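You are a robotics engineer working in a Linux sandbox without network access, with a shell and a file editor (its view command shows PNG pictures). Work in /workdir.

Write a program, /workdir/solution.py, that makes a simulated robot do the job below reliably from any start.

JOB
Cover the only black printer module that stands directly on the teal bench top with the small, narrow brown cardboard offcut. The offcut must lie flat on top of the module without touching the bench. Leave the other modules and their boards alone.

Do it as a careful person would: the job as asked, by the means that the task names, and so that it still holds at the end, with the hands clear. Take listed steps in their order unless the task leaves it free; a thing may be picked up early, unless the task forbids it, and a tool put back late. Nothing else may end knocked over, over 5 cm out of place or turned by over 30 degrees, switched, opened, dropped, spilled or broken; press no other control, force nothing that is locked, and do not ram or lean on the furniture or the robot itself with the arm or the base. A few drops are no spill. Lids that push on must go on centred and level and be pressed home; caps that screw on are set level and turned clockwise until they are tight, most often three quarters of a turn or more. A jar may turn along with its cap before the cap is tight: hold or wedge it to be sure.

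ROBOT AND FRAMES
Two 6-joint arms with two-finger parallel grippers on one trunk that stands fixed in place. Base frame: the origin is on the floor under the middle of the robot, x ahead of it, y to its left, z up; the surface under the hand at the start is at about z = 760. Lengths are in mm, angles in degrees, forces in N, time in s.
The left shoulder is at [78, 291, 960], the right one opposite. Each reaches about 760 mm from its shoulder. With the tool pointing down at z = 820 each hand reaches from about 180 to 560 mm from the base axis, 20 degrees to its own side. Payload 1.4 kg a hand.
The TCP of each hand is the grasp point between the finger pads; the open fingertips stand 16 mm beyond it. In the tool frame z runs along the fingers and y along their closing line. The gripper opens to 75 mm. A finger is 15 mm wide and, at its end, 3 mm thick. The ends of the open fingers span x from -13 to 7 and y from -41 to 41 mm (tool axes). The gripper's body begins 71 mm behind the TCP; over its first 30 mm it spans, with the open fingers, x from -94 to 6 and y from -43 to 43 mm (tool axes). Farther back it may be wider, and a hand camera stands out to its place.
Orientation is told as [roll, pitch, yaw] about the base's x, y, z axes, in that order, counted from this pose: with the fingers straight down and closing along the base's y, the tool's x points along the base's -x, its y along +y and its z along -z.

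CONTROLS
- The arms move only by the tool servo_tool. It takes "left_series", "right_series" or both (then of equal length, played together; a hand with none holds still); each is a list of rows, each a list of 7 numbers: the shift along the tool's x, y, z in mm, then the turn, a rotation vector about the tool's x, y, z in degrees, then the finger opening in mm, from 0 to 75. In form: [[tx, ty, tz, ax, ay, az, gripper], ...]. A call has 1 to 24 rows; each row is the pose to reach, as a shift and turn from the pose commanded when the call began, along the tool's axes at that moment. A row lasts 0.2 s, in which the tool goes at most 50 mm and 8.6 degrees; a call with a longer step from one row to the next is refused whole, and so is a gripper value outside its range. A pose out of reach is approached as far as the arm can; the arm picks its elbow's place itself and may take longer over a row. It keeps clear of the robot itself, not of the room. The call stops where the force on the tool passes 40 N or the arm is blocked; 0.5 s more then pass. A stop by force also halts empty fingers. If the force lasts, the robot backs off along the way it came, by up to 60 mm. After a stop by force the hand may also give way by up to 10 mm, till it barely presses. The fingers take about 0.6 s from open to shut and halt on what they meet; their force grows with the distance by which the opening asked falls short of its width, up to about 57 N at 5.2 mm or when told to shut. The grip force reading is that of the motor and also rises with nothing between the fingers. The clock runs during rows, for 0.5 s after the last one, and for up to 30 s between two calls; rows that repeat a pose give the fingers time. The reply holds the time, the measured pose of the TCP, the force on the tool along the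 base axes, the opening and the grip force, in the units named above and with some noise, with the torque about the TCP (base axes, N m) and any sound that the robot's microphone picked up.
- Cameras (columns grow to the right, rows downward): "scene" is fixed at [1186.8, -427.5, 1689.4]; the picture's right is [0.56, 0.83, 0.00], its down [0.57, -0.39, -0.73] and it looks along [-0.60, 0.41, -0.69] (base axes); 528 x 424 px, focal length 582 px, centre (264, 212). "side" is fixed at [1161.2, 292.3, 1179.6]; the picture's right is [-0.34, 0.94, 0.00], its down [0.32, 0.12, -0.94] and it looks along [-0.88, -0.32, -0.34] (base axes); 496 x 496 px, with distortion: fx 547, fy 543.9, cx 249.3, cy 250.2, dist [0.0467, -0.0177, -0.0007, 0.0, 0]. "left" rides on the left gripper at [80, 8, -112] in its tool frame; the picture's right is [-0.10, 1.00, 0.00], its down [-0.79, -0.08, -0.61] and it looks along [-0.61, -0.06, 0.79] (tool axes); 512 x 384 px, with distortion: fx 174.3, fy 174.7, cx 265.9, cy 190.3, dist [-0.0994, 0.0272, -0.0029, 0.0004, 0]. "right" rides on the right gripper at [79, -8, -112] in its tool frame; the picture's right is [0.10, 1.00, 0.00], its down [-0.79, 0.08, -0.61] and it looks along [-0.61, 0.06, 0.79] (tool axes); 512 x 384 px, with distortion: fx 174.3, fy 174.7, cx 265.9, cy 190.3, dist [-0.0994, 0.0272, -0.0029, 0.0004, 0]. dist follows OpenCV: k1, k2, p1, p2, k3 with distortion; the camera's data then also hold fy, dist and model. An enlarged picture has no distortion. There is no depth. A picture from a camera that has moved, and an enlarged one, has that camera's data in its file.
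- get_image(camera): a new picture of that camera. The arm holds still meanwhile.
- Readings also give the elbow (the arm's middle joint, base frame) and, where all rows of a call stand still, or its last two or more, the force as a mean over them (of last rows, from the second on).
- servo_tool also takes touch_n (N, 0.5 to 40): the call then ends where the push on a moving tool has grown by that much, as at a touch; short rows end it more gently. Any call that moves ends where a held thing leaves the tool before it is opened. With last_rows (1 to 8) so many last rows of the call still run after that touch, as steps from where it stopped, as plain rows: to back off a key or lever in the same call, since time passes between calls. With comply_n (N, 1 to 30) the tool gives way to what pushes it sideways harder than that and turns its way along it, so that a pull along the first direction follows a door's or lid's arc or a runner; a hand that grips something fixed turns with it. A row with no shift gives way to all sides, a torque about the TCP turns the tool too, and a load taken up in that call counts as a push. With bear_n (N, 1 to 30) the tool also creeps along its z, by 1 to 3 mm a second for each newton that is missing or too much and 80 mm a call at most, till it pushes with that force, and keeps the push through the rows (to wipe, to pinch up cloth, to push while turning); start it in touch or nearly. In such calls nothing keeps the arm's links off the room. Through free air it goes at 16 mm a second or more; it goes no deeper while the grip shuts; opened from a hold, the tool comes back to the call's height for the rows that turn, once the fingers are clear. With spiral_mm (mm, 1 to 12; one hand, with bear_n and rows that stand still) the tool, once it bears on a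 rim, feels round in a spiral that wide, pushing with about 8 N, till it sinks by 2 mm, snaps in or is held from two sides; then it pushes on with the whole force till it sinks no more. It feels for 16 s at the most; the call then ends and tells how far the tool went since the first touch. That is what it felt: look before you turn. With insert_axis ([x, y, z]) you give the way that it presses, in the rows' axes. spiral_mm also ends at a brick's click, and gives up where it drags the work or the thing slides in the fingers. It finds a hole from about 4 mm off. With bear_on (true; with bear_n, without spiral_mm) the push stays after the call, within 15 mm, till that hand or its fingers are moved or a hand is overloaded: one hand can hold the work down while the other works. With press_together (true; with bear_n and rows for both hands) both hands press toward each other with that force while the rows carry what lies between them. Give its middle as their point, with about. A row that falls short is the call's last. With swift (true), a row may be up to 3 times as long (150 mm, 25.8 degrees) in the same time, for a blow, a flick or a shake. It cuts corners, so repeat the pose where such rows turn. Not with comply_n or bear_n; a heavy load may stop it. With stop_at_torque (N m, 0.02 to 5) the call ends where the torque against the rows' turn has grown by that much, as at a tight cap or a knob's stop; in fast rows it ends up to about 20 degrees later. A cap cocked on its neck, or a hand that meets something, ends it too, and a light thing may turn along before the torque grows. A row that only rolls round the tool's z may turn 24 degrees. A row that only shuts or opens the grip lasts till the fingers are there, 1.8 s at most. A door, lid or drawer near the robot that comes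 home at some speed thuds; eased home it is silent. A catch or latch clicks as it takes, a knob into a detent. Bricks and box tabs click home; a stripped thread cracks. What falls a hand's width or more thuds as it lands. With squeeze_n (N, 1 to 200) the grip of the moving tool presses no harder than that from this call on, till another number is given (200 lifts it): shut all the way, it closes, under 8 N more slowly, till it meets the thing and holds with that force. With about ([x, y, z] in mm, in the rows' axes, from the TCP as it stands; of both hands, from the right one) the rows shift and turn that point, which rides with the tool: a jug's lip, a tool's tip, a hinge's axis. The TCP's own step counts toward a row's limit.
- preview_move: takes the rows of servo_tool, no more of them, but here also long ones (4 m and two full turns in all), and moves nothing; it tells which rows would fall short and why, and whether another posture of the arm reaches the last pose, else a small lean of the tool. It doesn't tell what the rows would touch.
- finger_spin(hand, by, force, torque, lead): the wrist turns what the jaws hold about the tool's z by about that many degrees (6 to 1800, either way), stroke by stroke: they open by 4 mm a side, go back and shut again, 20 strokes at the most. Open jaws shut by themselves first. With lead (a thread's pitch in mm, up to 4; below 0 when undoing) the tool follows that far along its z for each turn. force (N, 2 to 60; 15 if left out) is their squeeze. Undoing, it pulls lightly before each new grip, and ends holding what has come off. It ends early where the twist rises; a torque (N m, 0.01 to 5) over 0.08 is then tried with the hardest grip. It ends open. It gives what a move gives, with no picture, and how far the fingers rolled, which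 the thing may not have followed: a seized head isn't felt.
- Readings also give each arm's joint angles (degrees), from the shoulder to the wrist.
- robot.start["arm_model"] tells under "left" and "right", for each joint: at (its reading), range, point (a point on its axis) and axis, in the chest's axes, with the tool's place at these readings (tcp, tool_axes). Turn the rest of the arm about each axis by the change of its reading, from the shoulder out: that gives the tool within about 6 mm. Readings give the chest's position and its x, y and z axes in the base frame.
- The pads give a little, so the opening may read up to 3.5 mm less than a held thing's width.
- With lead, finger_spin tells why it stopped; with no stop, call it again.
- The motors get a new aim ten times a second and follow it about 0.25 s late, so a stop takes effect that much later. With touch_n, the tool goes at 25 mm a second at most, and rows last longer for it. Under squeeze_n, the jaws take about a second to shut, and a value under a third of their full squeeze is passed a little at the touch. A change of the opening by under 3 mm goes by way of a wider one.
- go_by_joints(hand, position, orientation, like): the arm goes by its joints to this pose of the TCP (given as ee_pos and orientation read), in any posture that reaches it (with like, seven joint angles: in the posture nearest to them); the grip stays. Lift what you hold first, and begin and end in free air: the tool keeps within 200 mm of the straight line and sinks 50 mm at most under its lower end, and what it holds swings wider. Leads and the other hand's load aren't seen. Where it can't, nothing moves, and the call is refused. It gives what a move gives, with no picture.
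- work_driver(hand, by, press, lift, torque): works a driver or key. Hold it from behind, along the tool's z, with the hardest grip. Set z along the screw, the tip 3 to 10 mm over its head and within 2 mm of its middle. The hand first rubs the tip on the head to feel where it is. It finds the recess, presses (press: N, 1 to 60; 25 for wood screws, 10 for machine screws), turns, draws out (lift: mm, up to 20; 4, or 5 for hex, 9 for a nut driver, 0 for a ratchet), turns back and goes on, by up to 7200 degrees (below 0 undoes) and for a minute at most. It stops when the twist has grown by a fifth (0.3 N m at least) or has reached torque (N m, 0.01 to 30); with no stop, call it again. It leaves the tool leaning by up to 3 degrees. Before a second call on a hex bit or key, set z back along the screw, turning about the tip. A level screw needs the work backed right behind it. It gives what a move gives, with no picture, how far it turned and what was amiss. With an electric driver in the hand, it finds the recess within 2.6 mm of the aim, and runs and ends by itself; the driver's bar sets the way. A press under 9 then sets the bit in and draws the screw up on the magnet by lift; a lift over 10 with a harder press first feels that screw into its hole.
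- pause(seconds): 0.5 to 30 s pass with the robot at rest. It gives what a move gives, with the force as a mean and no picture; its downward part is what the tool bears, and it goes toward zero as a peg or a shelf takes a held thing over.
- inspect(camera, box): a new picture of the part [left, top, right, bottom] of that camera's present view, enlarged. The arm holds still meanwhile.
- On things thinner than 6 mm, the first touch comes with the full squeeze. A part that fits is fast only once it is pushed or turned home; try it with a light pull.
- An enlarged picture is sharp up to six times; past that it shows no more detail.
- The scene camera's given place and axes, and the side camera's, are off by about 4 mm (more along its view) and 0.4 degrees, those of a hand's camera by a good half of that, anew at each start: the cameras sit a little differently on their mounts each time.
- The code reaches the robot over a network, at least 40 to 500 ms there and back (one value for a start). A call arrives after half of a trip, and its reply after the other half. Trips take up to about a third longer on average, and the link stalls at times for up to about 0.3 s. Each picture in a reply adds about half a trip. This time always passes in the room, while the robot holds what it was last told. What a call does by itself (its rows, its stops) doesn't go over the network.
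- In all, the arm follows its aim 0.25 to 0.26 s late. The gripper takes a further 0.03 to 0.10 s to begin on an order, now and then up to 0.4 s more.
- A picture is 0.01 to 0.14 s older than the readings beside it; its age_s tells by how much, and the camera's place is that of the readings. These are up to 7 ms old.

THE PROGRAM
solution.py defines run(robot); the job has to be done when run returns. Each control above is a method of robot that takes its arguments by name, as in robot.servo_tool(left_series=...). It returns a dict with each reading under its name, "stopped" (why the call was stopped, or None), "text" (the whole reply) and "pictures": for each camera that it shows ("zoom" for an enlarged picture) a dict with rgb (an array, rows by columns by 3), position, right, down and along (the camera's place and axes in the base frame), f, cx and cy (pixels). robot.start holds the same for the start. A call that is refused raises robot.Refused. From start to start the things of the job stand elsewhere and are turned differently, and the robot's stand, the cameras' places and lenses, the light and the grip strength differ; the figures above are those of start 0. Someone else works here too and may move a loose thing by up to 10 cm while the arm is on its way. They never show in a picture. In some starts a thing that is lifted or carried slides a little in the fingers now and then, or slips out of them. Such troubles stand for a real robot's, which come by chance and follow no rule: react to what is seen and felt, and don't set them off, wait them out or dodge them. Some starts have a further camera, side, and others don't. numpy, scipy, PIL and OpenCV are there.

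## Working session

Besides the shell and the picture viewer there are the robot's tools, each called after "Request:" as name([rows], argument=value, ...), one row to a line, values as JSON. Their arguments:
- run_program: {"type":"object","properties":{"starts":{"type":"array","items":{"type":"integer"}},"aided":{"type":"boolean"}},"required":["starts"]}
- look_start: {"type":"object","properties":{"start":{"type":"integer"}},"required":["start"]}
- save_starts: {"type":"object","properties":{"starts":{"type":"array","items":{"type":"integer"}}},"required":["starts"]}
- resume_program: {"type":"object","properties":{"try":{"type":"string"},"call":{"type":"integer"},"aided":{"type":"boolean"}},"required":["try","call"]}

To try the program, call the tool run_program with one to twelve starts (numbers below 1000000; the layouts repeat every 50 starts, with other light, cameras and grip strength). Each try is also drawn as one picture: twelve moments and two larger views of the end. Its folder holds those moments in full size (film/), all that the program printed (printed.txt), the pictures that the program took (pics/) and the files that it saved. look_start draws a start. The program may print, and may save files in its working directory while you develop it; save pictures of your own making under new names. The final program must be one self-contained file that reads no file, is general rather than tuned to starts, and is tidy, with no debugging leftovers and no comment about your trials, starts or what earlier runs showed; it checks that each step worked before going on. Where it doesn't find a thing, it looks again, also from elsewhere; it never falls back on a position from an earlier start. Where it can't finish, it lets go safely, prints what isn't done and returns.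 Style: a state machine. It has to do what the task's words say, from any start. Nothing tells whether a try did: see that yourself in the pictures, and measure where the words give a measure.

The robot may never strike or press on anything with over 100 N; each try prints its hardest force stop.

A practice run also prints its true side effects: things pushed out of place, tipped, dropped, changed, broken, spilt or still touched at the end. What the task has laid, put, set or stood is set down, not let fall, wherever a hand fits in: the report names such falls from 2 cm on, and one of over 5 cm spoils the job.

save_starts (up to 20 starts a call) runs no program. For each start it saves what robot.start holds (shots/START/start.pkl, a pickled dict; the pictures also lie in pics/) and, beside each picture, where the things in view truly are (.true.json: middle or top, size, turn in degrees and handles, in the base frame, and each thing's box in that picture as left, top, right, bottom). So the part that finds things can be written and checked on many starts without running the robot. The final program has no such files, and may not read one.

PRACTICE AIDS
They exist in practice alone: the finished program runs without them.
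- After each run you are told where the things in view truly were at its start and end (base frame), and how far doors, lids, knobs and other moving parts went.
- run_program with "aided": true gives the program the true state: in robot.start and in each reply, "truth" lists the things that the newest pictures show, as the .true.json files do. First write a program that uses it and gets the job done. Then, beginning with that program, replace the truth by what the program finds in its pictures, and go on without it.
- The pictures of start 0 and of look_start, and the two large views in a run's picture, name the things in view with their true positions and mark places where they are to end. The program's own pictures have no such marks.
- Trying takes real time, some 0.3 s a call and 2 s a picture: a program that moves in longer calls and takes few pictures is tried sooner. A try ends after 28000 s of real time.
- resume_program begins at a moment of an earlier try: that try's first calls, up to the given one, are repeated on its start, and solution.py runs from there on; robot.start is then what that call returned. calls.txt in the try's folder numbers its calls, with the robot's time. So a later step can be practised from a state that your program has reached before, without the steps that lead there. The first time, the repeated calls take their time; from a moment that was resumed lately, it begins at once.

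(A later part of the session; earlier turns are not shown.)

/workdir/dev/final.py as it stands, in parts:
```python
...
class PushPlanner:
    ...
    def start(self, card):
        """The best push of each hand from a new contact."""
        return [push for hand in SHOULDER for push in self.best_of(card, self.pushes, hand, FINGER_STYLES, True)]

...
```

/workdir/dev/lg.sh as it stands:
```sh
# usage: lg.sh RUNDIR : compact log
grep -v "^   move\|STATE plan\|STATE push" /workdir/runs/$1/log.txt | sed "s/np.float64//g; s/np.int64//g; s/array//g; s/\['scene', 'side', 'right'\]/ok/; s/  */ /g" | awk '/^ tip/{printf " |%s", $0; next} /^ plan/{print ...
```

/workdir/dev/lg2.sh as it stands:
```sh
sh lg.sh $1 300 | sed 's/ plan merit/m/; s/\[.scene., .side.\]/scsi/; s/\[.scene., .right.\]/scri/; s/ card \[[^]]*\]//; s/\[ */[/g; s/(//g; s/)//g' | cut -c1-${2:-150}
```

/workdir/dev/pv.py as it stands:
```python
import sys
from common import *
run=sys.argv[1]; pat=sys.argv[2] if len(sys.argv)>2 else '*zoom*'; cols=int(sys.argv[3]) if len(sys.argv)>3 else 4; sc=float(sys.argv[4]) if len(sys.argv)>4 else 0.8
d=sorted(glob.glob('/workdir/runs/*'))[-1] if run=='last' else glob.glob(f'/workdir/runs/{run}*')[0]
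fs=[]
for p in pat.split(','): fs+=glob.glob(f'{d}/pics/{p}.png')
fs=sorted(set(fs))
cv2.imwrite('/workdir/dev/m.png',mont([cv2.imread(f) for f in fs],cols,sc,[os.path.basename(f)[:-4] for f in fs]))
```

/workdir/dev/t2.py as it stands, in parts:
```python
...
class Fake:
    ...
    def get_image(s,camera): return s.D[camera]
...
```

```bash
cd /workdir/dev && sh lg2.sh 027_start47 220; python3 sm.py 027; cat p9_dev.py
```

```text
STATE survey
 None err [3.5 -3.3 0.5] -0.3 0 ['scene', 'side', 'right']
 module [544.8 -203.8 776. ] err [3.8 -3.2] edge -45.2, 236, 84 {'right': [-2.3, 1.3, -5.6, 0.4, 1.2, -1.1], 'left': [1.7, -1.5, -5.1, -3.4, 2.3, 2.9]} |m 0.39 None
STATE pinch
 register True [9.4 -0.7 0.7 -3.2 3.6 0.7]
 466, 84, -10 err [2.7 -3.8 0.5] -0.2 0 scri
 466, 84, -10 err [2.6 -4. 0.5] -0.1 0 scri
 12.9 462, 80, -10 err [1.7 -3.8 0.3] -0.3 13 scri
 grip [109.7 37.5 1.2] tilt 12.9 [-3.1 -0.9 -2.6 0.3 0.7 0.1]
STATE carry
 module [544.3 -204.5 776. ] err [4.1 -4. ] edge None {'right': [-3.7, -0.5, -6.7, 0.5, 1.1, -1.1], 'left': [10. , -1.3, 6.3, -3.2, 3.6, 0.7]}
 6.8 257, 299, 24 err [2. -4.6 0.6] -0.3 7 ok
 grip [118.3 40.1 7.5] tilt 6.8 [8.2 -0.3 -7. 3.3 -0.3 -0.3]
 bare [0.0, 0.03, 0.0]
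STATE lay
 lay 35.0 [-15.7 -6. -23.3 1. -1.1 0. ]
 6.1 243, 294, 24 err [1.1 -3.8 0.9] -0.3 6 ok
 grip [118.8 40.9 7.7] tilt 6.1 [0.8 0.5 -0.1 0. -0.1 -0.1]
 lay 35.0 [-1.9 0.3 1.3 -0. -0.1 0. ]
 lay 12 [-1.9 0.3 -21.7 -0. -0.1 0. ]
 6.1 242, 293, 24 err [1.5 -4. 0.4] -0.4 6 ok
 grip [119.1 41.6 8. ] tilt 6.1 [0.5 0.4 -0.3 -0. 0. -0.1]
 lay 12 [-0.2 0.5 -0.1 0. -0.1 0. ]
 lay 0 [-0.2 0.5 -12.1 0. -0.1 0. ]
 5.8 242, 293, 24 err [2. -4.4 0.6] -0.4 6 ok
 grip [119.4 41.8 8. ] tilt 5.8 [0.4 -0.1 0. 0. -0.1 -0.1]
 lay 0 [-0.7 0.9 -1.3 0.3 0.1 0. ]
STATE verify
 16.6 318, 276, -5 err [1.7 -1.7 1. ] -0.2 17 ['scene', 'side', 'right']
 verify [42.5, 64.9, -13.5], 16.607366393244074
STATE survey
 16.6 318, 277, -5 err [2.1 -2.2 0.9] -0.2 17 ['scene', 'side', 'right']
 module [544.3 -204.5 776. ] err [3.8 -6.2] edge -45.2, 236, 277 {'right': [-4.4, 1.3, -4.5, 0.5, 1.2, -1.3], 'left': [2.7, -4. , -4.6, -3. , 2.5, 2.8]} |m -3.02 'right', [30, 10, 0], 0, [-130., -6.], 115, 190.0, 272, Tr
STATE touch_down
 register True [0.6 1. -4.1 -0.4 1.5 -1.3]
 16.5 317, 277, -5 err [1.7 -2.2 0.8] -0.3 17 ['scene', 'side', 'left']
 16.4 318, 277, -5 err [0.9 -1.9 0.8] -0.4 17 ['scene', 'side', 'left']
 down [0.7 0.2 3. ]
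 12.9 358, 258, -20 err [0. -2.3 0.8] 0.2 13 ['scene', 'side', 'left'] | tip [-140.2 -9.4 -10.2] |m -3.02 'right', [30, 10, 0], 0, [-130., -10.], 110, 200.0, 102, False
 2.4 388, 225, -24 err [0.5 -2.7 0.2] -0.5 2 ['scene', 'side', 'left'] | tip [-131.8 -6.7 1.8] |m -2.98 'right', [30, 10, 0], 0, [-130., -7.], 105, 180.0, 82, False
 417, 170, -25 err [0.6 -2.7 0.5] -0.4 0 ['scene', 'side', 'left'] | tip [-129.6 -6.8 0.9] |m -2.72 'right', [30, 10, 0], 0, [-130., -7.], 120, 120.0, 56, False
 430, 137, -25 err [1.4 -3.3 0.5] -0.2 0 ['scene', 'side', 'left'] | tip [-129.4 -7.6 2.4] |m -2.53 'right', [30, 10, 0], 0, [-130., -8.], 125, 80.0, 47, False
 442, 100, -26 err [0.5 -2.6 0.5] -0.1 0 ['scene', 'side', 'left'] | tip [-127.3 -5.6 2.8] |m -0.44 'right', [30, 10, 0], 0, [-130., -6.], 140, 50.0, 39, False
 457, 64, -28 err [0.8 -2.5 0.5] -0.5 0 ['scene', 'side', 'left'] | tip [-126. 8. 3.3] |m 0.38 None
STATE pinch
 register True [11.3 -10.5 -1.4 -4.1 2.8 1.1]
 461, 55, -28 err [0.8 -2.6 0.5] -0.5 0 scri |m 0.70 None
STATE pinch
 register True [9.8 -0.7 -0.9 -4. 2.9 0.5]
 462, 55, -28 err [1. -2.5 0.5] -0.4 0 scri
 462, 55, -28 err [1.1 -2.5 0.5] -0.4 0 ok
 13.5 459, 53, -29 err [1.5 -3. -0.1] -0.1 14 scri
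 grip [110.2 -1. 0.1] tilt 13.5 [-1.5 -0.6 -0.9 0.2 0.9 -0.1]
STATE carry
 module [543.3 -204.9 776. ] err [3.1 -4.5] edge None {'right': [-5.4, 0.8, -5. , 0.4, 1.1, -1.3], 'left': [10.6, -0.5, 4.5, -4. , 2.9, 0.5]}
 7.4 251, 300, -42 err [0.5 -3.5 -0.3] 0.0 7 scri
 grip [107. 4.2 4.2] tilt 7.4 [4. 3.9 -7.4 1.6 -0.2 -0.3]
 bare [0.0, 0.04, 0.0]
STATE lay
 lay 35.0 [-12.1 -1.4 -31.5 1.5 -3.2 0. ]
 6.0 242, 295, -42 err [0.1 -3.3 0.3] 0.1 6 ok
 grip [107.7 3.8 5.2] tilt 6.0 [-0.7 -0.6 -1.2 0.1 0.4 -0.1]
 lay 35.0 [-2.8 1.3 -3. 0.4 -0.6 0. ]
 lay 12 [-2.8 1.3 -26. 0.4 -0.6 0. ]
 6.8 240, 288, -42 err [0.3 -3. 0.7] 0.1 7 ok
 grip [107.2 3.7 5.5] tilt 6.8 [0.1 0.5 -0.2 -0. -0.1 0.1]
 lay 12 [3. -2. 5.5 -0.3 -0.9 0. ]
 5.9 241, 291, -42 err [0.8 -3.7 0.6] 0.1 6 ok
 grip [107. 3.9 5.7] tilt 5.9 [0.1 0.3 -0.1 -0. -0. -0. ]
 lay 12 [0.5 -0.2 0.7 0.1 0.1 0. ]
 lay 0 [0.5 -0.2 -11.3 0.1 0.1 0. ]
 5.9 241, 293, -42 err [-0. -3.6 -0.1] 0.1 6 ok
 grip [107. 3.6 5.4] tilt 5.9 [-0.3 -0.1 0.3 0. 0. 0. ]
 lay 0 [-0.7 0.7 -0.7 0. 0.1 0. ]
STATE verify
 0.1 240, 293, -42 err [0.8 -4.1 1. ] 0.2 0 ['scene', 'side', 'right']
 verify [0.4, -1.1, 0.5], 0.12678104704830975
start46 {'scsileri': 2, 'scsiri': 22, 'siri': 1} maxerr [5.5 8.4 1.1] minin 56 grip (array([109.9, -40.3,  -2.1]), array([1. , 6.1, 8.1]), 6) 
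      mod[-5.6 -2.4] mod[-11.3 -3.2] (([1.,0.,0.6]),(0.))
start47 {'scsileri': 4, 'scri': 7, 'scsiri': 9, 'scsile': 8} maxerr [3.5 4.6 1. ] minin 53 grip (array([109.7,  37.5,   1.2]), array([12.4, 42.8,  7.9]), 11) 
      mod[ 3.8 -3.2] mod[ 4.1 -4. ] SND@lay SND@lay (([42.5,64.9,-13.5]),(16.)) mod[ 3.8 -6.2] mod[ 3.1 -4.5] (([0.4,-1.1,0.5]),(0.))


# DEV hooks
np.set_printoptions(precision=1, suppress=True, linewidth=220)
TRUTH = {}
STATES = []
def log(*a):
    if a[0] == "STATE":
        STATES.append(a[1])
    with open("log.txt", "a") as f:
        print(*[np.round(x, 1) if isinstance(x, (float, np.floating)) else x for x in a], file=f)
def extra(reply):
    return [l for l in reply["text"].split("\n") if "short" in l or "sound" in l or "reach" in l] or ""
def true_card():
    c = TRUTH.get("cardboard offcut")
    return c and (np.array(c["centre"]), c["yaw"], c.get("tilt"))
def report_card(job, card):
    t = true_card()
    e = job.site and card and (round(float(job.site.edge.along(card.point))), round(float(job.site.edge.inside(card.point))), round(float(wrap(card.yaw - 135, 180))))
    log("   card", card and card.point, card and card.tilt, e, "err", t and card and card.point - t[0], t and card and wrap(card.yaw - t[1], 180), t and t[2], USED[0])
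def report_site(job, module, edge):
    m = TRUTH.get("printer module")
    log("   module", module, "err", None if m is None or module is None else ((module - m["centre"]) @ turn("z", m["yaw"]))[:2] + [0, 10.5], "edge", edge and (round(float(edge.heading), 1), round(float(edge.offset)), round(float(edge.inside(job.card.point)))), {n: c.fix for n, c in job.eyes.cameras.items() if n in SHOULDER})
def dev_look(job, tag):
    for n in job.eyes.fixed:
        job.eyes.zoom(n, job.arms["left"].tool.point, 200)
    job.eyes.glance("left")
    log("   look", tag, true_card())
def dev_clutter(job):
    im = np.uint8(np.clip(job.site.clutter.distance * 3, 0, 255)); C = job.site.clutter
    cv2.polylines(im, [np.int32((job.card.to_base(box_corners(CARD_HALF))[:4] - C.CENTRE + C.HALF)[:, :2] / C.STEP)], True, 128)
    cv2.polylines(im, [np.int32((job.site.edge.place(np.array([-600, 1200.]), 0) - C.CENTRE + C.HALF)[:, :2] / C.STEP)], True, 128)
    cv2.imwrite("clutter.png", im[::-1, ::-1].T)
USED = [None]
_commit = Eyes.commit
def commit(self, views, state, doubt):
    USED[0] = [v.camera.name for v in views]
    _commit(self, views, state, doubt)
Eyes.commit = commit
class Spy:
    def __init__(s, robot):
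        s.robot = robot
    def __getattr__(s, name):
        f = getattr(s.robot, name)
        if name in ("start", "Refused"):
            return f
        def call(**kw):
            r = f(**kw)
            t = r.get("truth") or []
            for x in (t if isinstance(t, list) else t["things"]):
                TRUTH[x["name"]] = x
            return r
        return call
_run = run
def run(robot):
    STATES.clear(); TRUTH.clear()
    _run(Spy(robot))
    print("".join({"survey": "S", "plan": "", "touch_down": "T", "push": ".", "pinch": "P", "carry": "C", "lay": "L", "put_back": "B", "verify": "V"}.get(x, "[" + x + "]") for x in STATES))
```

```bash
cd /workdir/dev && awk '/STATE carry/{c++} c==1' ../runs/027_start47/log.txt | head -50 | cut -c1-330; cat p3_plan.py
```

```text
STATE carry
   module [ 544.3 -204.5  776. ] err [ 4.1 -4. ] edge None {'right': array([-3.7, -0.5, -6.7,  0.5,  1.1, -1.1]), 'left': array([10. , -1.3,  6.3, -3.2,  3.6,  0.7])}
   move left 72.2 [511.  -14.5 860.1] lag [-1.3  2.4 -1.1  0.4  0.4  0.1] F [-1.6, 2.0, 2.3] j [ 27.6  43.6 121.  -58.8  80.8  79.3] o 2.1 45.6  
   move left 76.1 [ 428.8 -198.   876.1] lag [-0.3  2.4  1.2  0.4  0.1 -0.1] F [-3.9, 5.2, 4.2] j [ 59.9  56.1 102.1 -61.  128.4  93.7] o 2.1 45.5  
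   card [ 560.  -198.6  855.6] 6.8 (257, 299, 24) err [ 2.  -4.6  0.6] -0.3 7 ['scene', 'side', 'right']
   grip [118.3  40.1   7.5] tilt 6.8 [ 8.2 -0.3 -7.   3.3 -0.3 -0.3]
   bare [0.0, 0.03, 0.0]
STATE lay
   lay 35.0 [-15.7  -6.  -23.3   1.   -1.1   0. ]
   move left 79.6 [ 413.9 -205.   849.5] lag [ 0.9  1.7  0.4  0.4  0.3 -0.1] F [-0.2, 2.9, 4.3] j [ 62.   60.9 100.8 -65.  130.6  92.4] o 2.1 45.3  
   card [ 546.1 -204.8  830.9] 6.1 (243, 294, 24) err [ 1.1 -3.8  0.9] -0.3 6 ['scene', 'side', 'right']
   grip [118.8  40.9   7.7] tilt 6.1 [ 0.8  0.5 -0.1  0.  -0.1 -0.1]
   lay 35.0 [-1.9  0.3  1.3 -0.  -0.1  0. ]
   lay 12 [ -1.9   0.3 -21.7  -0.   -0.1   0. ]
   move left 82.0 [ 411.8 -205.4  828.2] lag [ 0.6  1.   1.   0.4  0.4 -0.2] F [-0.5, 2.4, 3.2] j [ 62.2  64.8  99.2 -67.3 130.8  92.4] o 2.1 45.1  
   card [ 544.5 -205.   809.4] 6.1 (242, 293, 24) err [ 1.5 -4.   0.4] -0.4 6 ['scene', 'side', 'right']
   grip [119.1  41.6   8. ] tilt 6.1 [ 0.5  0.4 -0.3 -0.   0.  -0.1]
   lay 12 [-0.2  0.5 -0.1  0.  -0.1  0. ]
   lay 0 [ -0.2   0.5 -12.1   0.   -0.1   0. ]
   move left 84.1 [ 411.9 -205.8  817.1] lag [ 1.   0.2  2.2  0.2  0.3 -0.1] F [-2.0, 3.4, 3.2] j [ 62.2  67.2  97.9 -68.6 130.9  92.4] o 2.1 45.5  
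   card [ 545.  -205.4  798.6] 5.8 (242, 293, 24) err [ 2.  -4.4  0.6] -0.4 6 ['scene', 'side', 'right']
   grip [119.4  41.8   8. ] tilt 5.8 [ 0.4 -0.1  0.   0.  -0.1 -0.1]
   lay 0 [-0.7  0.9 -1.3  0.3  0.1  0. ]
   move left 89.1 [ 412.6 -205.3  817.5] lag [ 1.7  0.7  2.6  0.2  0.3 -0.1] F [0.6, 0.0, -0.5] j [ 62.1  67.1  98.  -68.6 130.8  92.4] o 44.3 0.0  
   move left 90.8 [ 383.6 -194.3  809.6] lag [28.7 -9.9 -5.3  0.3  0.3  0.1] F [1.5, -0.8, -3.3] j [ 64.9  66.4 104.1 -73.7 133.8  92.8] o 44.2 0.1  ["left hand out of reach, approached as far as the arm can: row 5 (row 5: the arm would meet the robot's body; short by 6.0 mm and 0.0 degrees)"]
   move left 91.7 [ 382.1 -193.8  809.6] lag [  27.2   -9.4 -100.4    0.5    0.4   -0.1] F [1.4, -1.6, -4.0] j [ 65.   66.1 104.5 -73.6 133.6  92.8] o 44.3 0.0  ["left hand out of reach, approached as far as the arm can: row 1 (row 1: the arm would meet the robot's body; short by 17.0 mm and 0.0 degrees)"]
STATE verify
   move left 94.7 [ 338.8  254.4 1130. ] lag [ 0.7  0.1 -1.  -0.   0.3  0.4] F [0.8, -0.7, -0.2] j [  1.8 -11.3  83.6  74.6  70.5 -26.9] o 74.8 0.1  
   card [ 586.7 -139.7  780. ] 16.6 (318, 276, -5) err [ 1.7 -1.7  1. ] -0.2 17 ['scene', 'side', 'left', 'right']
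   verify (array([ 42.5,  64.9, -13.5]), np.float64(16.607366393244074))
STATE survey
   card [ 587.1 -140.2  779.9] 16.6 (318, 277, -5) err [ 2.1 -2.2  0.9] -0.2 17 ['scene', 'side', 'left', 'right']
   module [ 544.3 -204.5  776. ] err [ 3.8 -6.2] edge (-45.2, 236, 277) {'right': array([-4.4,  1.3, -4.5,  0.5,  1.2, -1.3]), 'left': array([ 2.7, -4. , -4.6, -3. ,  2.5,  2.8])}
STATE plan
   plan merit -3.02 ('right', array([30, 10,  0]), np.int64(0), array([-130.,   -6.]), 115, np.float64(190.0), 272, True)
STATE touch_down
   move right 145.9 [ 672.  -258.3  837.1] lag [ 0.7  0.9 10.   0.1 -0.5  0.3] F [-3.5, -0.8, 2.1] j [ 2.4 57.7 58.  29.7 98.  64.9] o 0.1 45.6  
   register True [ 0.6  1.  -4.1 -0.4  1.5 -1.3]
   card [ 586.7 -140.2  779.8] 16.5 (317, 277, -5) err [ 1.7 -2.2  0.8] -0.3 17 ['scene', 'side', 'left']
   move right 148.6 [ 672.6 -259.7  802.1] lag [ 2.4  1.1 10.7  0.1 -0.6  0.2] F [-0.6, -0.7, 3.3] j [ 2.2 60.5 60.9 23.9 98.  64.8] o 0.1 45.6  
   move right 149.5 [ 668.6 -259.4  795.2] lag [0.1 1.6 3.8 0.1 0.  0.2] F [1.0, 0.2, 1.0] j [ 2.3 60.5 62.2 23.2 98.  64.9] o 0.1 45.1  
   move right 151.1 [ 671.6 -259.7  779.3] lag [ 3.1  1.3 16.7  0.1 -0.7  0.3] F [0.0, 0.0, 4.9] j [ 2.2 62.4 62.7 20.1 97.9 64.8] o 0.1 45.6  
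   card [ 586.9 -139.9  779.8] 16.4 (318, 277, -5) err [ 0.9 -1.9  0.8] -0.4 17 ['scene', 'side', 'left']
   down [0.7 0.2 3. ]
STATE push
   move right 154.9 [ 658.  -218.   779.4] lag [ 20.8 -24.1  13.7  -2.5  -4.1  -3.5] F [-0.5, -3.3, 2.9] j [  7.3  58.   73.   12.3 102.2  71.4] o 0.1 45.5  
   card [603.  -98.3 775.8] 12.9 (358, 258, -20) err [ 0.  -2.3  0.8] 0.2 13 ['scene', 'side', 'left']
   tip [-140.2   -9.4  -10.2]
STATE plan
   plan merit -3.02 ('right', array([30, 10,  0]), np.int64(0), array([-130.,  -10.]), 110, np.float64(200.0), 102, False)
# ------------------------------------------------------------------- reach

LEVEL_TOOL = np.array([[0.0, 0.0, 1.0], [0.0, 1.0, 0.0], [-1.0, 0.0, 0.0]])
WRIST = np.array([-44.0, 0.0, -166.3])
HAND_CAMERA = np.array([80.0, 0.0, -112.0])
TIP = np.array([-3.0, 0.0, 16.0])
JOINT_LOW = np.array([-140.0, -80.0, 30.0, -86.0, 18.0, -114.0])
JOINT_HIGH = np.array([165.0, 110.0, 168.0, 86.0, 162.0, 114.0])
TRUNK_FRONT = 200.0
SAFE_INSIDE = 42.0


def tool_axes(heading, pitch, roll):
    """Fingers toward a heading, pitched down from level, rolled about themselves."""
    return turn("z", heading) @ turn("y", pitch) @ turn("x", roll) @ LEVEL_TOOL


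def posture_of(hand, tool):
    """The wrist's swing, radius and height about the shoulder; the hand's pitch, yaw and roll."""
    wrist = tool.to_base(WRIST) - SHOULDER[hand]
    swing = heading_of(wrist)
    axes = turn("z", -swing) @ tool.axes @ LEVEL_TOOL.T
    angles = np.degrees([np.arctan2(-axes[..., 2, 0], axes[..., 0, 0]), np.arcsin(np.clip(axes[..., 1, 0], -1, 1)),
                         np.arctan2(-axes[..., 1, 2], axes[..., 1, 1])])
    return np.stack([swing, flat_length(wrist), wrist[..., 2], *angles], -1)


def tool_in(hand, posture):
    swing, radius, height, pitch, yaw, roll = np.moveaxis(posture, -1, 0)
    axes = turn("z", swing) @ turn("y", pitch) @ turn("z", yaw) @ turn("x", roll) @ LEVEL_TOOL
    wrist = SHOULDER[hand] + radius[..., None] * direction(swing) + height[..., None] * UP
    return Pose(wrist - rotate(axes, WRIST), axes)


def joints_of(hand, tool):
    """The six joint angles; beyond the arm's length the elbow's angle runs out of its range."""
    upper, fore, bend = 264.0, np.hypot(245, 60), np.degrees(np.arctan2(60, 245))
    side = np.sign(SHOULDER[hand][1])
    swing, radius, height, pitch, yaw, roll = np.moveaxis(posture_of(hand, tool), -1, 0)
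    out, rise = radius - 20 - 74 * np.cos(np.radians(pitch)), height + 74 * np.sin(np.radians(pitch))
    cosine = (out ** 2 + rise ** 2 - upper ** 2 - fore ** 2) / (2 * upper * fore)
    fold = np.arccos(np.clip(cosine, -1, 1))
    shoulder = np.degrees(np.arctan2(out, rise) - np.arctan2(fore * np.sin(fold), upper + fore * np.cos(fold)))
    elbow = np.degrees(fold) + bend - 100 * np.maximum(cosine - 1, 0)
    return np.stack([-side * swing, shoulder, elbow, pitch - shoulder - elbow + 90, 90 + side * yaw, -side * roll], -1)


def ease(hand, tool):
    """How freely the arm takes a pose: under 0 it cannot, from 1 on it has room to spare."""
    joints = joints_of(hand, tool)
    slack = np.minimum(joints - JOINT_LOW, JOINT_HIGH - joints) / [8, 8, 20, 8, 8, 8]
    return np.minimum(slack.min(axis=-1), (tool.to_base(WRIST)[..., 0] - TRUNK_FRONT) / 25)


def finger_points(opening):
    return np.array([[x, side * (opening / 2 + y), z] for side in (-1, 1)
                     for x, y, z in ((-13, 3, 16), (7, 3, 16), (-33, 8, -6), (-53, 13, -28), (7, 13, -28))])


def body_points(opening):
    half = max(43.0, opening / 2 + 23)
    return np.array([[x, side * y, z] for side in (-1, 1)
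                     for x, y, z in ((-94, half, -71), (-44, half, -71), (6, half, -71), (-94, 43, -101),
                                     (70, 30, -92), (100, 30, -112), (-84, 40, -190), (-4, 40, -190))])


def hand_points(opening):
    return np.vstack([finger_points(opening), body_points(opening)])


def placed(tool, points):
    """Points of the hand in the base frame, along the last axis but one."""
    return tool.point[..., None, :] + points @ np.swapaxes(tool.axes, -1, -2)


@dataclass
class Site:
    """The bench's edge, the things on it and the module's middle."""
    edge: Edge
    clutter: Clutter
    module: np.ndarray

    def gap(self, points):
        return np.minimum(self.clutter.gap(points), flat_length(points - self.module) - MODULE_RADIUS)

    def tip_fits(self, tips):
        return (self.edge.inside(tips) > 20) & (self.gap(tips) > 15)

    def danger(self, cards):
        """By how much the offcut is too near to falling off the bench or to other things."""
        rim = np.array([[x, y, 0] for x in (-1, -0.5, 0, 0.5, 1) for y in (-1, 1)] + [[-1, 0, 0], [1, 0, 0]])
        room = np.minimum(self.clutter.gap(placed(cards, rim * CARD_HALF)).min(axis=-1),
                          card_gap(cards, self.module) - MODULE_RADIUS)
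        return np.maximum(SAFE_INSIDE - self.edge.inside(cards.point), 0) + np.maximum(15 - room, 0)

    def off_bench(self, points):
        return np.maximum(-self.edge.inside(points), points[..., 2] - BENCH_Z).min(axis=-1)

    def off_things(self, points):
        return np.maximum(self.gap(points), points[..., 2] - MODULE_TOP).min(axis=-1)


# ---------------------------------------------------------------- planning

PINCH_OPENING, HOVER = 64.0, 85.0
LAY_TILT, LAY_OPENING, LAY_HOVER, RETREAT = 6.0, 44.0, 35.0, 60.0


def end_grips():
    """The tool's poses, in the offcut's frame, for holding its +x end."""
    across, skew, roll = combinations([-42, -21, 0, 21, 42], np.arange(-60, 61, 15), [-90, 90])
    grips = Pose(np.column_stack([110 + 0 * across, across, 0 * across]), tool_axes(180 + skew, 0, roll))
    clear = placed(grips.inverse(), box_corners(CARD_HALF))[..., 2].min(axis=-1) > -50
    return grips[clear]


def squared(grip):
    """A tool pose in the offcut's frame, as it is once the shut pads lie flat on the offcut."""
    return Pose(at_height(grip.point, 0), tool_axes(heading_of(grip.axes[:, 2]), 0, 90 * np.sign(grip.axes[2, 1])))


def backed(tool, distance):
    """A tool pose drawn back level, against the way its fingers point."""
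    return tool.shifted(-distance * direction(heading_of(tool.axes[..., 2])))


def stand_offs(grips):
    """How far each grip must be drawn back for the open hand to come down past the offcut."""
    distances = np.arange(50, 111, 5)
    hands = placed(backed(grips[:, None], distances[:, None]), hand_points(PINCH_OPENING))
    return distances[np.argmax(card_gap(ORIGIN, hands).min(axis=-1) > 21, axis=1)]


def raised(tool, z):
    return Pose(at_height(tool.point, max(tool.point[2], z)), tool.axes)


def lay_options(hand, grips, site):
    """For each grip, the best tilted pose of the offcut on the module, and how good it is."""
    headings = heading_of(site.module - SHOULDER[hand]) + np.arange(-100, 101, 5)
    grip = grips[:, None]
    axes = turn("z", headings) @ turn("y", LAY_TILT) @ turn("z", -heading_of(grip.axes[..., 2]))
    rest = MODULE_TOP + CARD_HALF[2] + MODULE_HALF[0] * np.tan(np.radians(LAY_TILT))
    cards = Pose(np.broadcast_to(at_height(site.module, rest), axes.shape[:-1]), axes)
    tools = cards @ grip
    away = backed(tools, RETREAT)
    merit = np.min([ease(hand, tools), ease(hand, tools.shifted(LAY_HOVER * UP)), ease(hand, away)]
                   + [(site.off_things(placed(tool, body_points(LAY_OPENING))) - 3) / 15 for tool in (tools, away)], 0)
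    merit = np.minimum(merit, 1) - 0.002 * np.abs(posture_of(hand, tools)[..., 4])
    best = np.arange(len(merit)), merit.argmax(axis=1)
    return cards[best], merit[best]


def outward(card, edge):
    """The same offcut with its +x end toward the bench's edge."""
    return Pose(card.point, card.axes @ turn("z", 180 * (card.axes[..., 0] @ direction(edge.heading) > 0)))


def pinch_options(hand, cards, site):
    """For each pose of the offcut, the best pinch, the pose before it, and how good they are."""
    grips = end_grips()
    index, pitch = combinations(np.arange(len(grips.point)), [0, 4, 8, 12])
    level = outward(cards, site.edge)[:, None] @ grips[index]
    heading = heading_of(level.axes[..., 2])
    tools = Pose(level.point + 3 * UP, turn("z", heading) @ turn("y", pitch) @ turn("z", -heading) @ level.axes)
    ready = backed(tools, stand_offs(grips)[index, None])
    room = site.off_bench(placed(tools, hand_points(PINCH_OPENING)))
    merit = np.min([ease(hand, tools), ease(hand, ready), ease(hand, ready.shifted(HOVER * UP)), (room - 10) / 16,
                    np.broadcast_to(lay_options(hand, grips, site)[1][index] + 0.15, room.shape)], 0)
    merit = np.minimum(merit, 1) - 0.02 * pitch - 0.001 * np.abs(grips.inverse().point[index, 0])
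    best = np.arange(len(merit)), merit.argmax(axis=1)
    return tools[best], ready[best], merit[best]
```

```bash
cd /workdir/dev && ls ../runs/026_start46 ../runs/026_start46/film; sed -n 120,190p ../runs/026_start46/calls.txt | cut -c1-200
```

```text
../runs/026_start46:
calls.txt
film
film.png
pics
printed.txt
solution.py

../runs/026_start46/film:
00_0s.png
01_59s.png
02_97s.png
03_157s.png
04_242s.png
05_341s.png
06_524s.png
07_683s.png
08_745s.png
09_799s.png
10_892s.png
11_1051s.png
120 148.1 s inspect
121 148.6 s inspect
122 153.0 s servo_tool
123 153.3 s inspect
124 153.8 s inspect
125 154.3 s inspect
126 156.3 s servo_tool
127 156.7 s inspect
128 157.1 s inspect
129 157.6 s inspect
130 158.9 s servo_tool
131 159.2 s inspect
132 159.7 s inspect
133 160.2 s inspect
134 161.6 s servo_tool
135 161.9 s inspect
136 162.5 s inspect
137 162.9 s inspect
138 167.0 s servo_tool
139 169.4 s servo_tool
140 171.2 s servo_tool
141 173.1 s go_by_joints
142 174.3 s servo_tool
143 174.6 s inspect
144 175.1 s inspect
145 175.6 s get_image
146 176.1 s inspect
147 176.6 s inspect
148 177.1 s get_image
149 178.5 s get_image
150 179.8 s get_image
151 181.2 s get_image
152 182.5 s inspect
153 183.0 s inspect
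154 183.5 s inspect
155 184.0 s inspect
156 184.6 s get_image
157 185.0 s get_image
158 185.5 s get_image
159 186.1 s get_image
160 186.6 s get_image
161 187.1 s get_image
162 187.6 s get_image
163 215.4 s go_by_joints
164 217.2 s servo_tool
165 217.5 s get_image
166 218.0 s get_image
167 218.5 s inspect
168 219.0 s inspect
169 219.5 s inspect
170 221.2 s servo_tool
171 222.2 s servo_tool
172 223.9 s servo_tool
173 224.2 s inspect
174 224.7 s inspect
175 225.2 s inspect
176 228.3 s servo_tool
177 228.6 s inspect
178 229.1 s inspect
179 229.6 s inspect
180 231.9 s servo_tool
181 232.2 s inspect
182 232.7 s inspect
183 233.3 s inspect
184 235.6 s servo_tool
185 235.9 s inspect
186 236.4 s inspect
187 236.9 s inspect
188 238.8 s servo_tool
189 239.1 s inspect
190 239.6 s inspect
```

```bash
cd /workdir/dev; ls ../runs/026_start46/pics | grep png | sed -n 85,125p | tr '\n' ' '; python3 pv.py 026_start46 '15*,16[0-9]*' 4 0.6
```

```text
136_zoom.png 137_zoom.png 140_zoom.png 141_zoom.png 142_zoom.png 144_zoom.png 145_zoom.png 147_zoom.png 149_zoom.png 150_zoom.png 151_zoom.png 153_zoom.png 154_zoom.png 155_zoom.png 162_zoom.png 163_zoom.png 164_left.png 165_zoom.png 167_zoom.png 168_scene.png 169_side.png 170_left.png 171_right.png 172_zoom.png 173_zoom.png 174_zoom.png 175_zoom.png 176_scene.png 177_left.png 178_right.png 179_scene.png 180_side.png 181_left.png 182_right.png 186_left.png 187_left.png 188_zoom.png 189_zoom.png 190_zoom.png 194_zoom.png 195_zoom.png 
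```

View /workdir/dev/m.png

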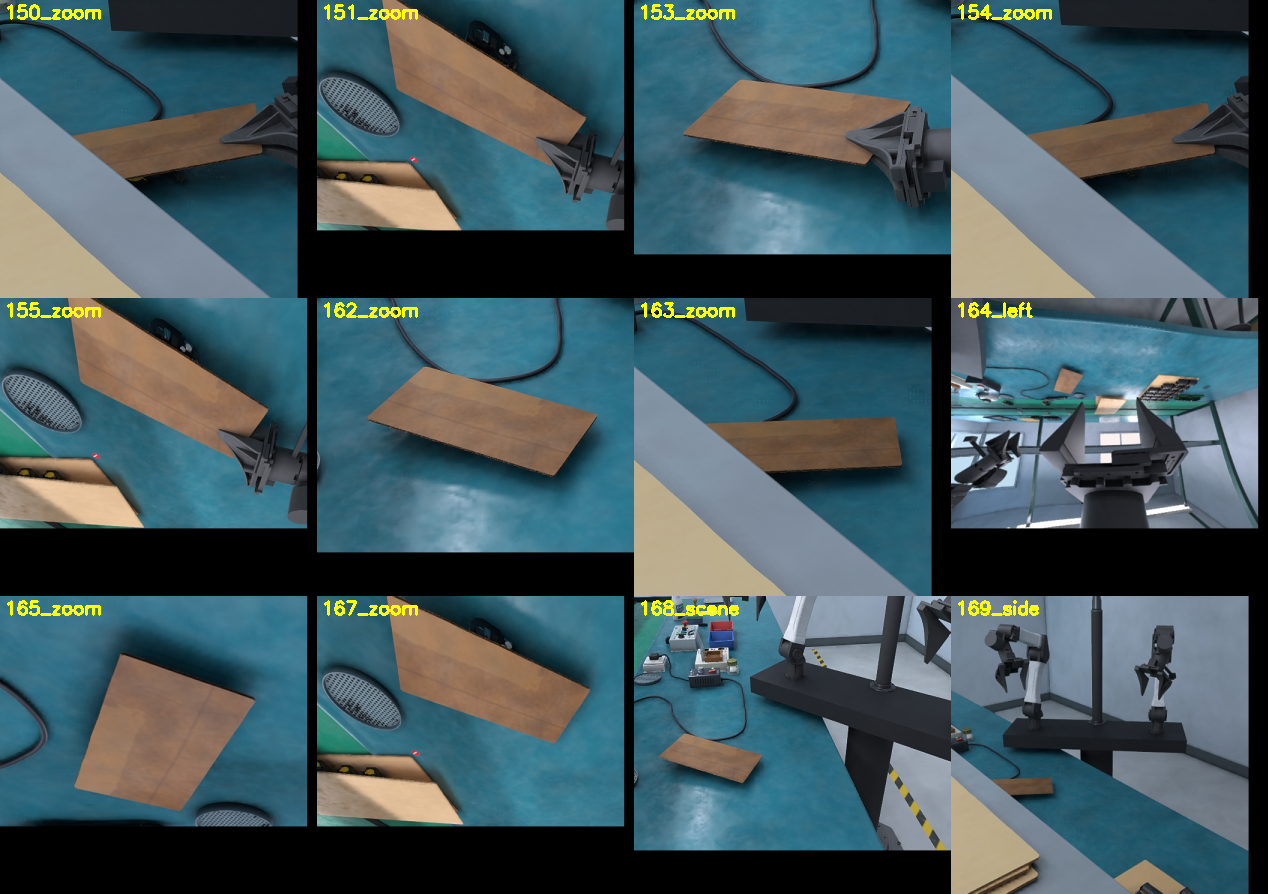

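```bash
cd /workdir/dev && cat > /workdir/solution.py <<'EOF'
def run(robot):
    for cam in ("scene", "right"):
        r = robot.get_image(camera=cam)
        t = r.get("truth") or []
        for x in (t if isinstance(t, list) else t["things"]):
            if "offcut" in x["name"] or x["name"] == "printer module":
                print(cam, x)
EOF
echo ok
```

```text
ok
```

Request:
resume_program(try="026_start46", call=142, aided=true)

```text
start 46: the program ran to its end; ended at 171 s after 2 calls; force stops 0; side effects: module work was pushed out of place; picture: runs/028_start46/film.png
truly, at the start (base frame, mm): cardboard offcut middle [367.0, -9.0, 761.0], turned -9.0 degrees; printer module middle [526.0, -252.0, 776.0], turned 42.0 degrees; screwdriver cord middle [332.0, -527.0, 766.0]; small module board middle [519.0, -244.0, 761.0], turned 42.0 degrees; supply switch middle [148.0, -654.0, 819.0], turned to 11.0 degrees (shut -11.0, open 11.0); electric screwdriver middle [599.0, -598.0, 779.0], turned -39.0 degrees; screwdriver speed dial middle [171.0, -694.0, 824.0], turned to 50.0 degrees (shut -50.0, open 50.0); screwdriver power supply middle [163.0, -686.0, 787.0], turned -135.0 degrees; screw tray middle [737.0, -406.0, 767.0], turned -135.0 degrees
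truly, at the end (base frame, mm): cardboard offcut middle [525.0, -261.0, 790.0], turned -76.0 degrees; printer module middle [495.0, -286.0, 776.0], turned 8.0 degrees; small module board middle [519.0, -244.0, 764.0], turned 42.0 degrees; screwdriver cord middle [332.0, -527.0, 766.0]
truly, parts that move: supply switch turns from -11 (shut) to 11 (open) degrees: 11 at the start, 11 to 11 on the way, 11 at the end; screwdriver speed dial turns from -50 (shut) to 50 (open) degrees: 50 at the start, 50 to 50 on the way, 50 at the end
scene {'name': 'cardboard offcut', 'centre': [525.0, -261.0, 790.0], 'size': [260.0, 125.0, 3.0], 'yaw': -76.0, 'tilt': 12, 'foot_top_z': [760.0, 820.0]}
scene {'name': 'printer module', 'centre': [495.0, -286.0, 776.0], 'size': [71.0, 80.0, 32.0], 'yaw': 8.0, 'tilt': 7, 'foot_top_z': [755.0, 796.0]}
right {'name': 'cardboard offcut', 'centre': [525.0, -261.0, 790.0], 'size': [260.0, 125.0, 3.0], 'yaw': -76.0, 'tilt': 12, 'foot_top_z': [760.0, 820.0]}
right {'name': 'printer module', 'centre': [495.0, -286.0, 776.0], 'size': [71.0, 80.0, 32.0], 'yaw': 8.0, 'tilt': 7, 'foot_top_z': [755.0, 796.0]}
```

View /workdir/runs/028_start46/film.png

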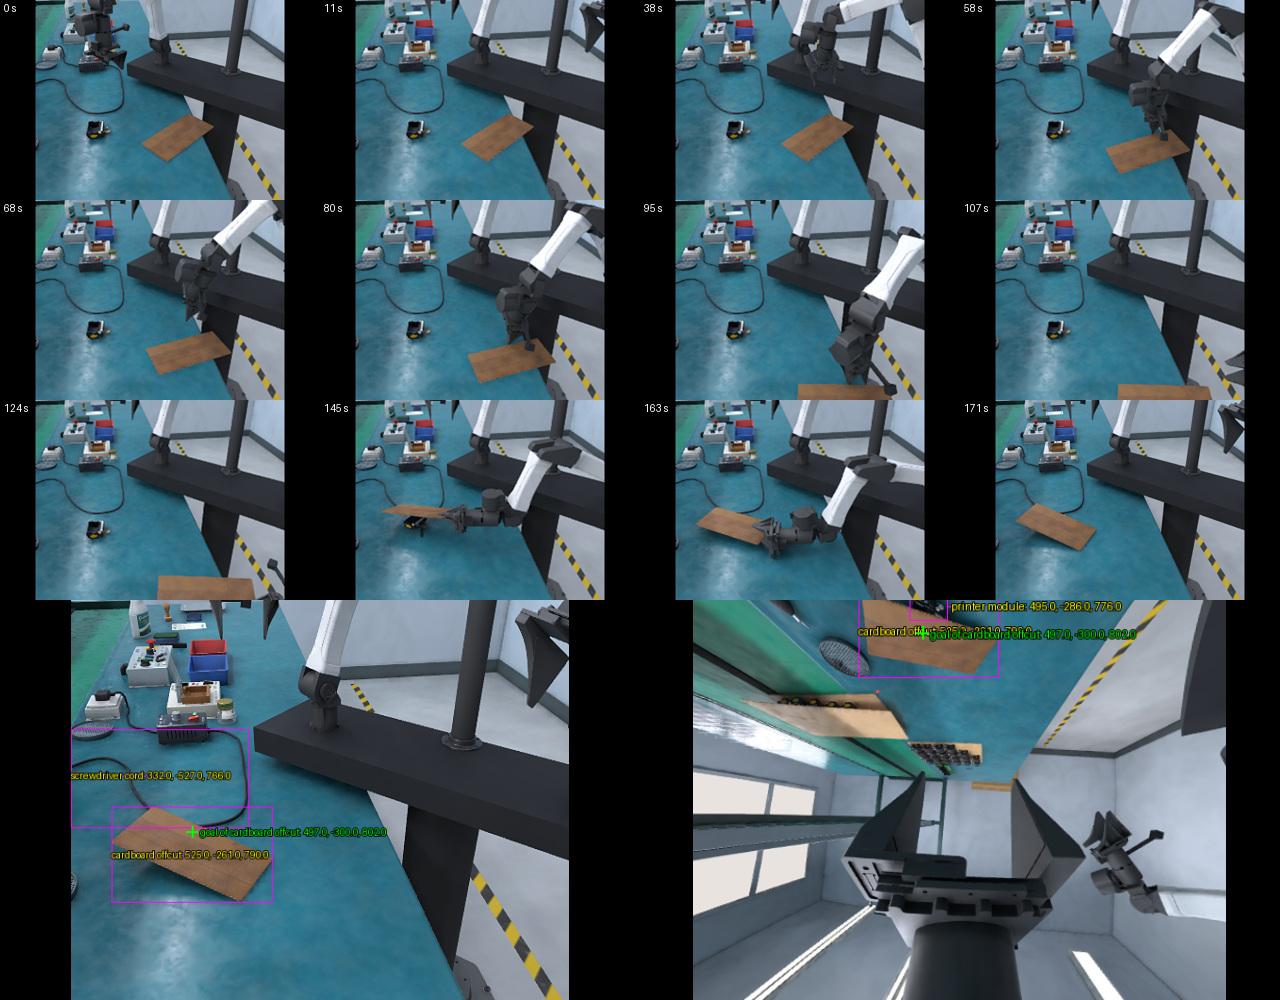

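```bash
cd /workdir/dev && python3 mkfinal.py install >/dev/null; ls ../runs/028_start46/pics; ls ../runs/026_start46/pics | grep png | sed -n 55,90p | tr '\n' ' '; sed -n 96,122p ../runs/026_start46/calls.txt
```

```text
166_scene.json
166_scene.png
167_right.json
167_right.png
082_zoom.png 085_zoom.png 086_zoom.png 087_zoom.png 089_zoom.png 090_zoom.png 091_zoom.png 094_zoom.png 095_zoom.png 096_zoom.png 103_left.png 104_zoom.png 105_zoom.png 106_zoom.png 107_zoom.png 111_zoom.png 112_zoom.png 113_zoom.png 121_zoom.png 122_zoom.png 123_zoom.png 124_scene.png 125_right.png 126_zoom.png 127_zoom.png 128_zoom.png 132_zoom.png 133_zoom.png 134_zoom.png 135_zoom.png 136_zoom.png 137_zoom.png 140_zoom.png 141_zoom.png 142_zoom.png 144_zoom.png 96 112.2 s servo_tool
97 113.5 s servo_tool
98 113.8 s inspect
99 114.3 s inspect
100 114.8 s inspect
101 117.0 s servo_tool
102 118.1 s servo_tool
103 126.7 s servo_tool
104 128.3 s servo_tool
105 131.8 s servo_tool
106 132.1 s inspect
107 132.6 s inspect
108 133.1 s inspect
109 133.6 s get_image
110 134.1 s get_image
111 134.7 s inspect
112 135.1 s inspect
113 135.6 s inspect
114 141.0 s servo_tool
115 145.8 s servo_tool
116 146.1 s inspect
117 146.6 s inspect
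118 147.1 s inspect
119 147.6 s inspect
120 148.1 s inspect
121 148.6 s inspect
122 153.0 s servo_tool
```

```bash
cd /workdir/dev && python3 pv.py 026_start46 '12[1-3]*,126*,127*,128*,13*,14*' 6 0.45
```

```text
(no output)
```

View /workdir/dev/m.png

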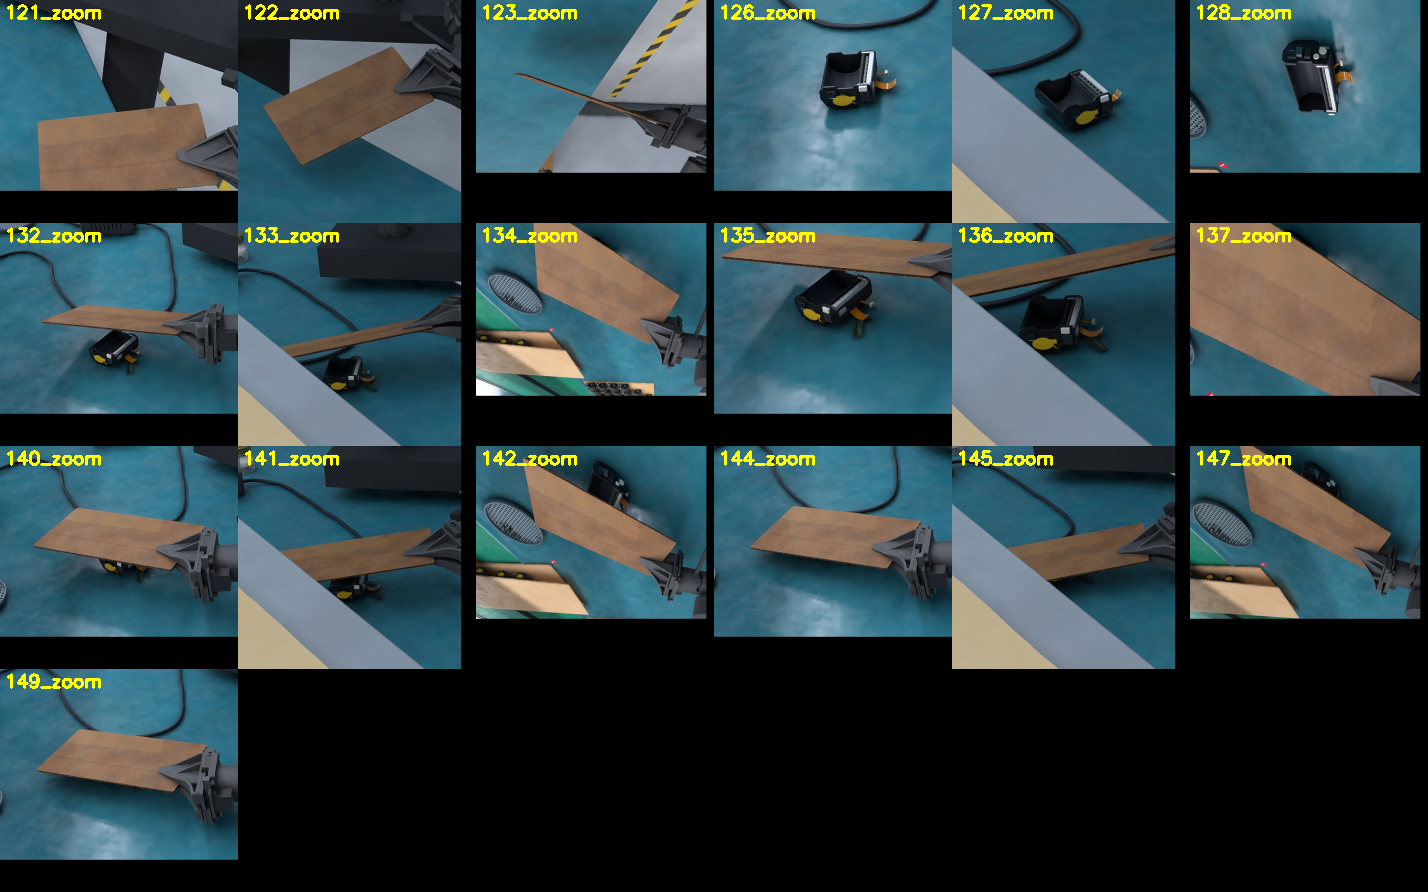

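```bash
cd /workdir/dev; cat > probe.py <<'EOF'
def run(robot):
    print({k: robot.start[k] for k in robot.start if k.startswith("left_") and k != "left_elbow"})
    for cam in ("scene",):
        r = robot.get_image(camera=cam)
        t = r.get("truth") or []
        for x in (t if isinstance(t, list) else t["things"]):
            if "offcut" in x["name"] or x["name"] == "printer module":
                print(cam, x)
    print({k: r[k] for k in r if k.startswith("left_") and k != "left_elbow"})
    robot.get_image(camera="side"); robot.get_image(camera="left")
EOF
cp probe.py ../solution.py
```

```text
(no output)
```

Request:
resume_program(try="026_start46", call=105, aided=true)

```text
start 46: the program ran to its end; ended at 130 s after 3 calls; force stops 0; side effects: card offcut is still touched; picture: runs/029_start46/film.png
truly, at the start (base frame, mm): cardboard offcut middle [367.0, -9.0, 761.0], turned -9.0 degrees; printer module middle [526.0, -252.0, 776.0], turned 42.0 degrees; screwdriver cord middle [332.0, -527.0, 766.0]; small module board middle [519.0, -244.0, 761.0], turned 42.0 degrees; supply switch middle [148.0, -654.0, 819.0], turned to 11.0 degrees (shut -11.0, open 11.0); electric screwdriver middle [599.0, -598.0, 779.0], turned -39.0 degrees; screwdriver speed dial middle [171.0, -694.0, 824.0], turned to 50.0 degrees (shut -50.0, open 50.0); screwdriver power supply middle [163.0, -686.0, 787.0], turned -135.0 degrees; screw tray middle [737.0, -406.0, 767.0], turned -135.0 degrees
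truly, at the end (base frame, mm): cardboard offcut middle [565.0, 203.0, 866.0], turned -60.0 degrees; printer module middle [526.0, -252.0, 776.0], turned 42.0 degrees; screwdriver cord middle [332.0, -527.0, 766.0]
truly, parts that move: supply switch turns from -11 (shut) to 11 (open) degrees: 11 at the start, 11 to 11 on the way, 11 at the end; screwdriver speed dial turns from -50 (shut) to 50 (open) degrees: 50 at the start, 50 to 50 on the way, 50 at the end
{'left_ee_pos': [520.9, 299.7, 880.3], 'left_orientation': [-70.9, 18.2, 53.6], 'left_ft_force': [2.4, 1.0, -2.0], 'left_wrist_torque': [0.02, -0.05, -0.06], 'left_opening': 2.1, 'left_grasp_force': 54.6, 'left_joint angles': [-20.8, 38.9, 0.0, 118.5, -31.2, 31.8, 77.3]}
scene {'name': 'cardboard offcut', 'centre': [565.0, 203.0, 866.0], 'size': [260.0, 125.0, 3.0], 'yaw': -60.0, 'tilt': 29, 'foot_top_z': [812.0, 919.0]}
scene {'name': 'printer module', 'centre': [526.0, -252.0, 776.0], 'size': [71.0, 80.0, 32.0], 'yaw': 42.0, 'tilt': 0, 'foot_top_z': [760.0, 792.0]}
{}
```

Request:
resume_program(try="026_start46", call=114, aided=true)

```text
start 46: the program ran to its end; ended at 139 s after 3 calls; force stops 0; side effects: card offcut is still touched; picture: runs/030_start46/film.png
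truly, at the start (base frame, mm): cardboard offcut middle [367.0, -9.0, 761.0], turned -9.0 degrees; printer module middle [526.0, -252.0, 776.0], turned 42.0 degrees; screwdriver cord middle [332.0, -527.0, 766.0]; small module board middle [519.0, -244.0, 761.0], turned 42.0 degrees; supply switch middle [148.0, -654.0, 819.0], turned to 11.0 degrees (shut -11.0, open 11.0); electric screwdriver middle [599.0, -598.0, 779.0], turned -39.0 degrees; screwdriver speed dial middle [171.0, -694.0, 824.0], turned to 50.0 degrees (shut -50.0, open 50.0); screwdriver power supply middle [163.0, -686.0, 787.0], turned -135.0 degrees; screw tray middle [737.0, -406.0, 767.0], turned -135.0 degrees
truly, at the end (base frame, mm): cardboard offcut middle [589.0, -25.0, 821.0], turned -67.0 degrees; printer module middle [526.0, -252.0, 776.0], turned 42.0 degrees; screwdriver cord middle [332.0, -527.0, 766.0]
truly, parts that move: supply switch turns from -11 (shut) to 11 (open) degrees: 11 at the start, 11 to 11 on the way, 11 at the end; screwdriver speed dial turns from -50 (shut) to 50 (open) degrees: 50 at the start, 50 to 50 on the way, 50 at the end
{'left_ee_pos': [560.4, 70.4, 854.2], 'left_orientation': [-76.1, -6.1, 40.6], 'left_ft_force': [-3.1, 1.6, 2.9], 'left_wrist_torque': [0.04, 0.06, -0.1], 'left_opening': 2.1, 'left_grasp_force': 54.6, 'left_joint angles': [10.8, 49.9, 0.0, 110.0, -52.7, 54.2, 73.5]}
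scene {'name': 'cardboard offcut', 'centre': [589.0, -25.0, 821.0], 'size': [260.0, 125.0, 3.0], 'yaw': -67.0, 'tilt': 16, 'foot_top_z': [783.0, 860.0]}
scene {'name': 'printer module', 'centre': [526.0, -252.0, 776.0], 'size': [71.0, 80.0, 32.0], 'yaw': 42.0, 'tilt': 0, 'foot_top_z': [760.0, 792.0]}
{}
```

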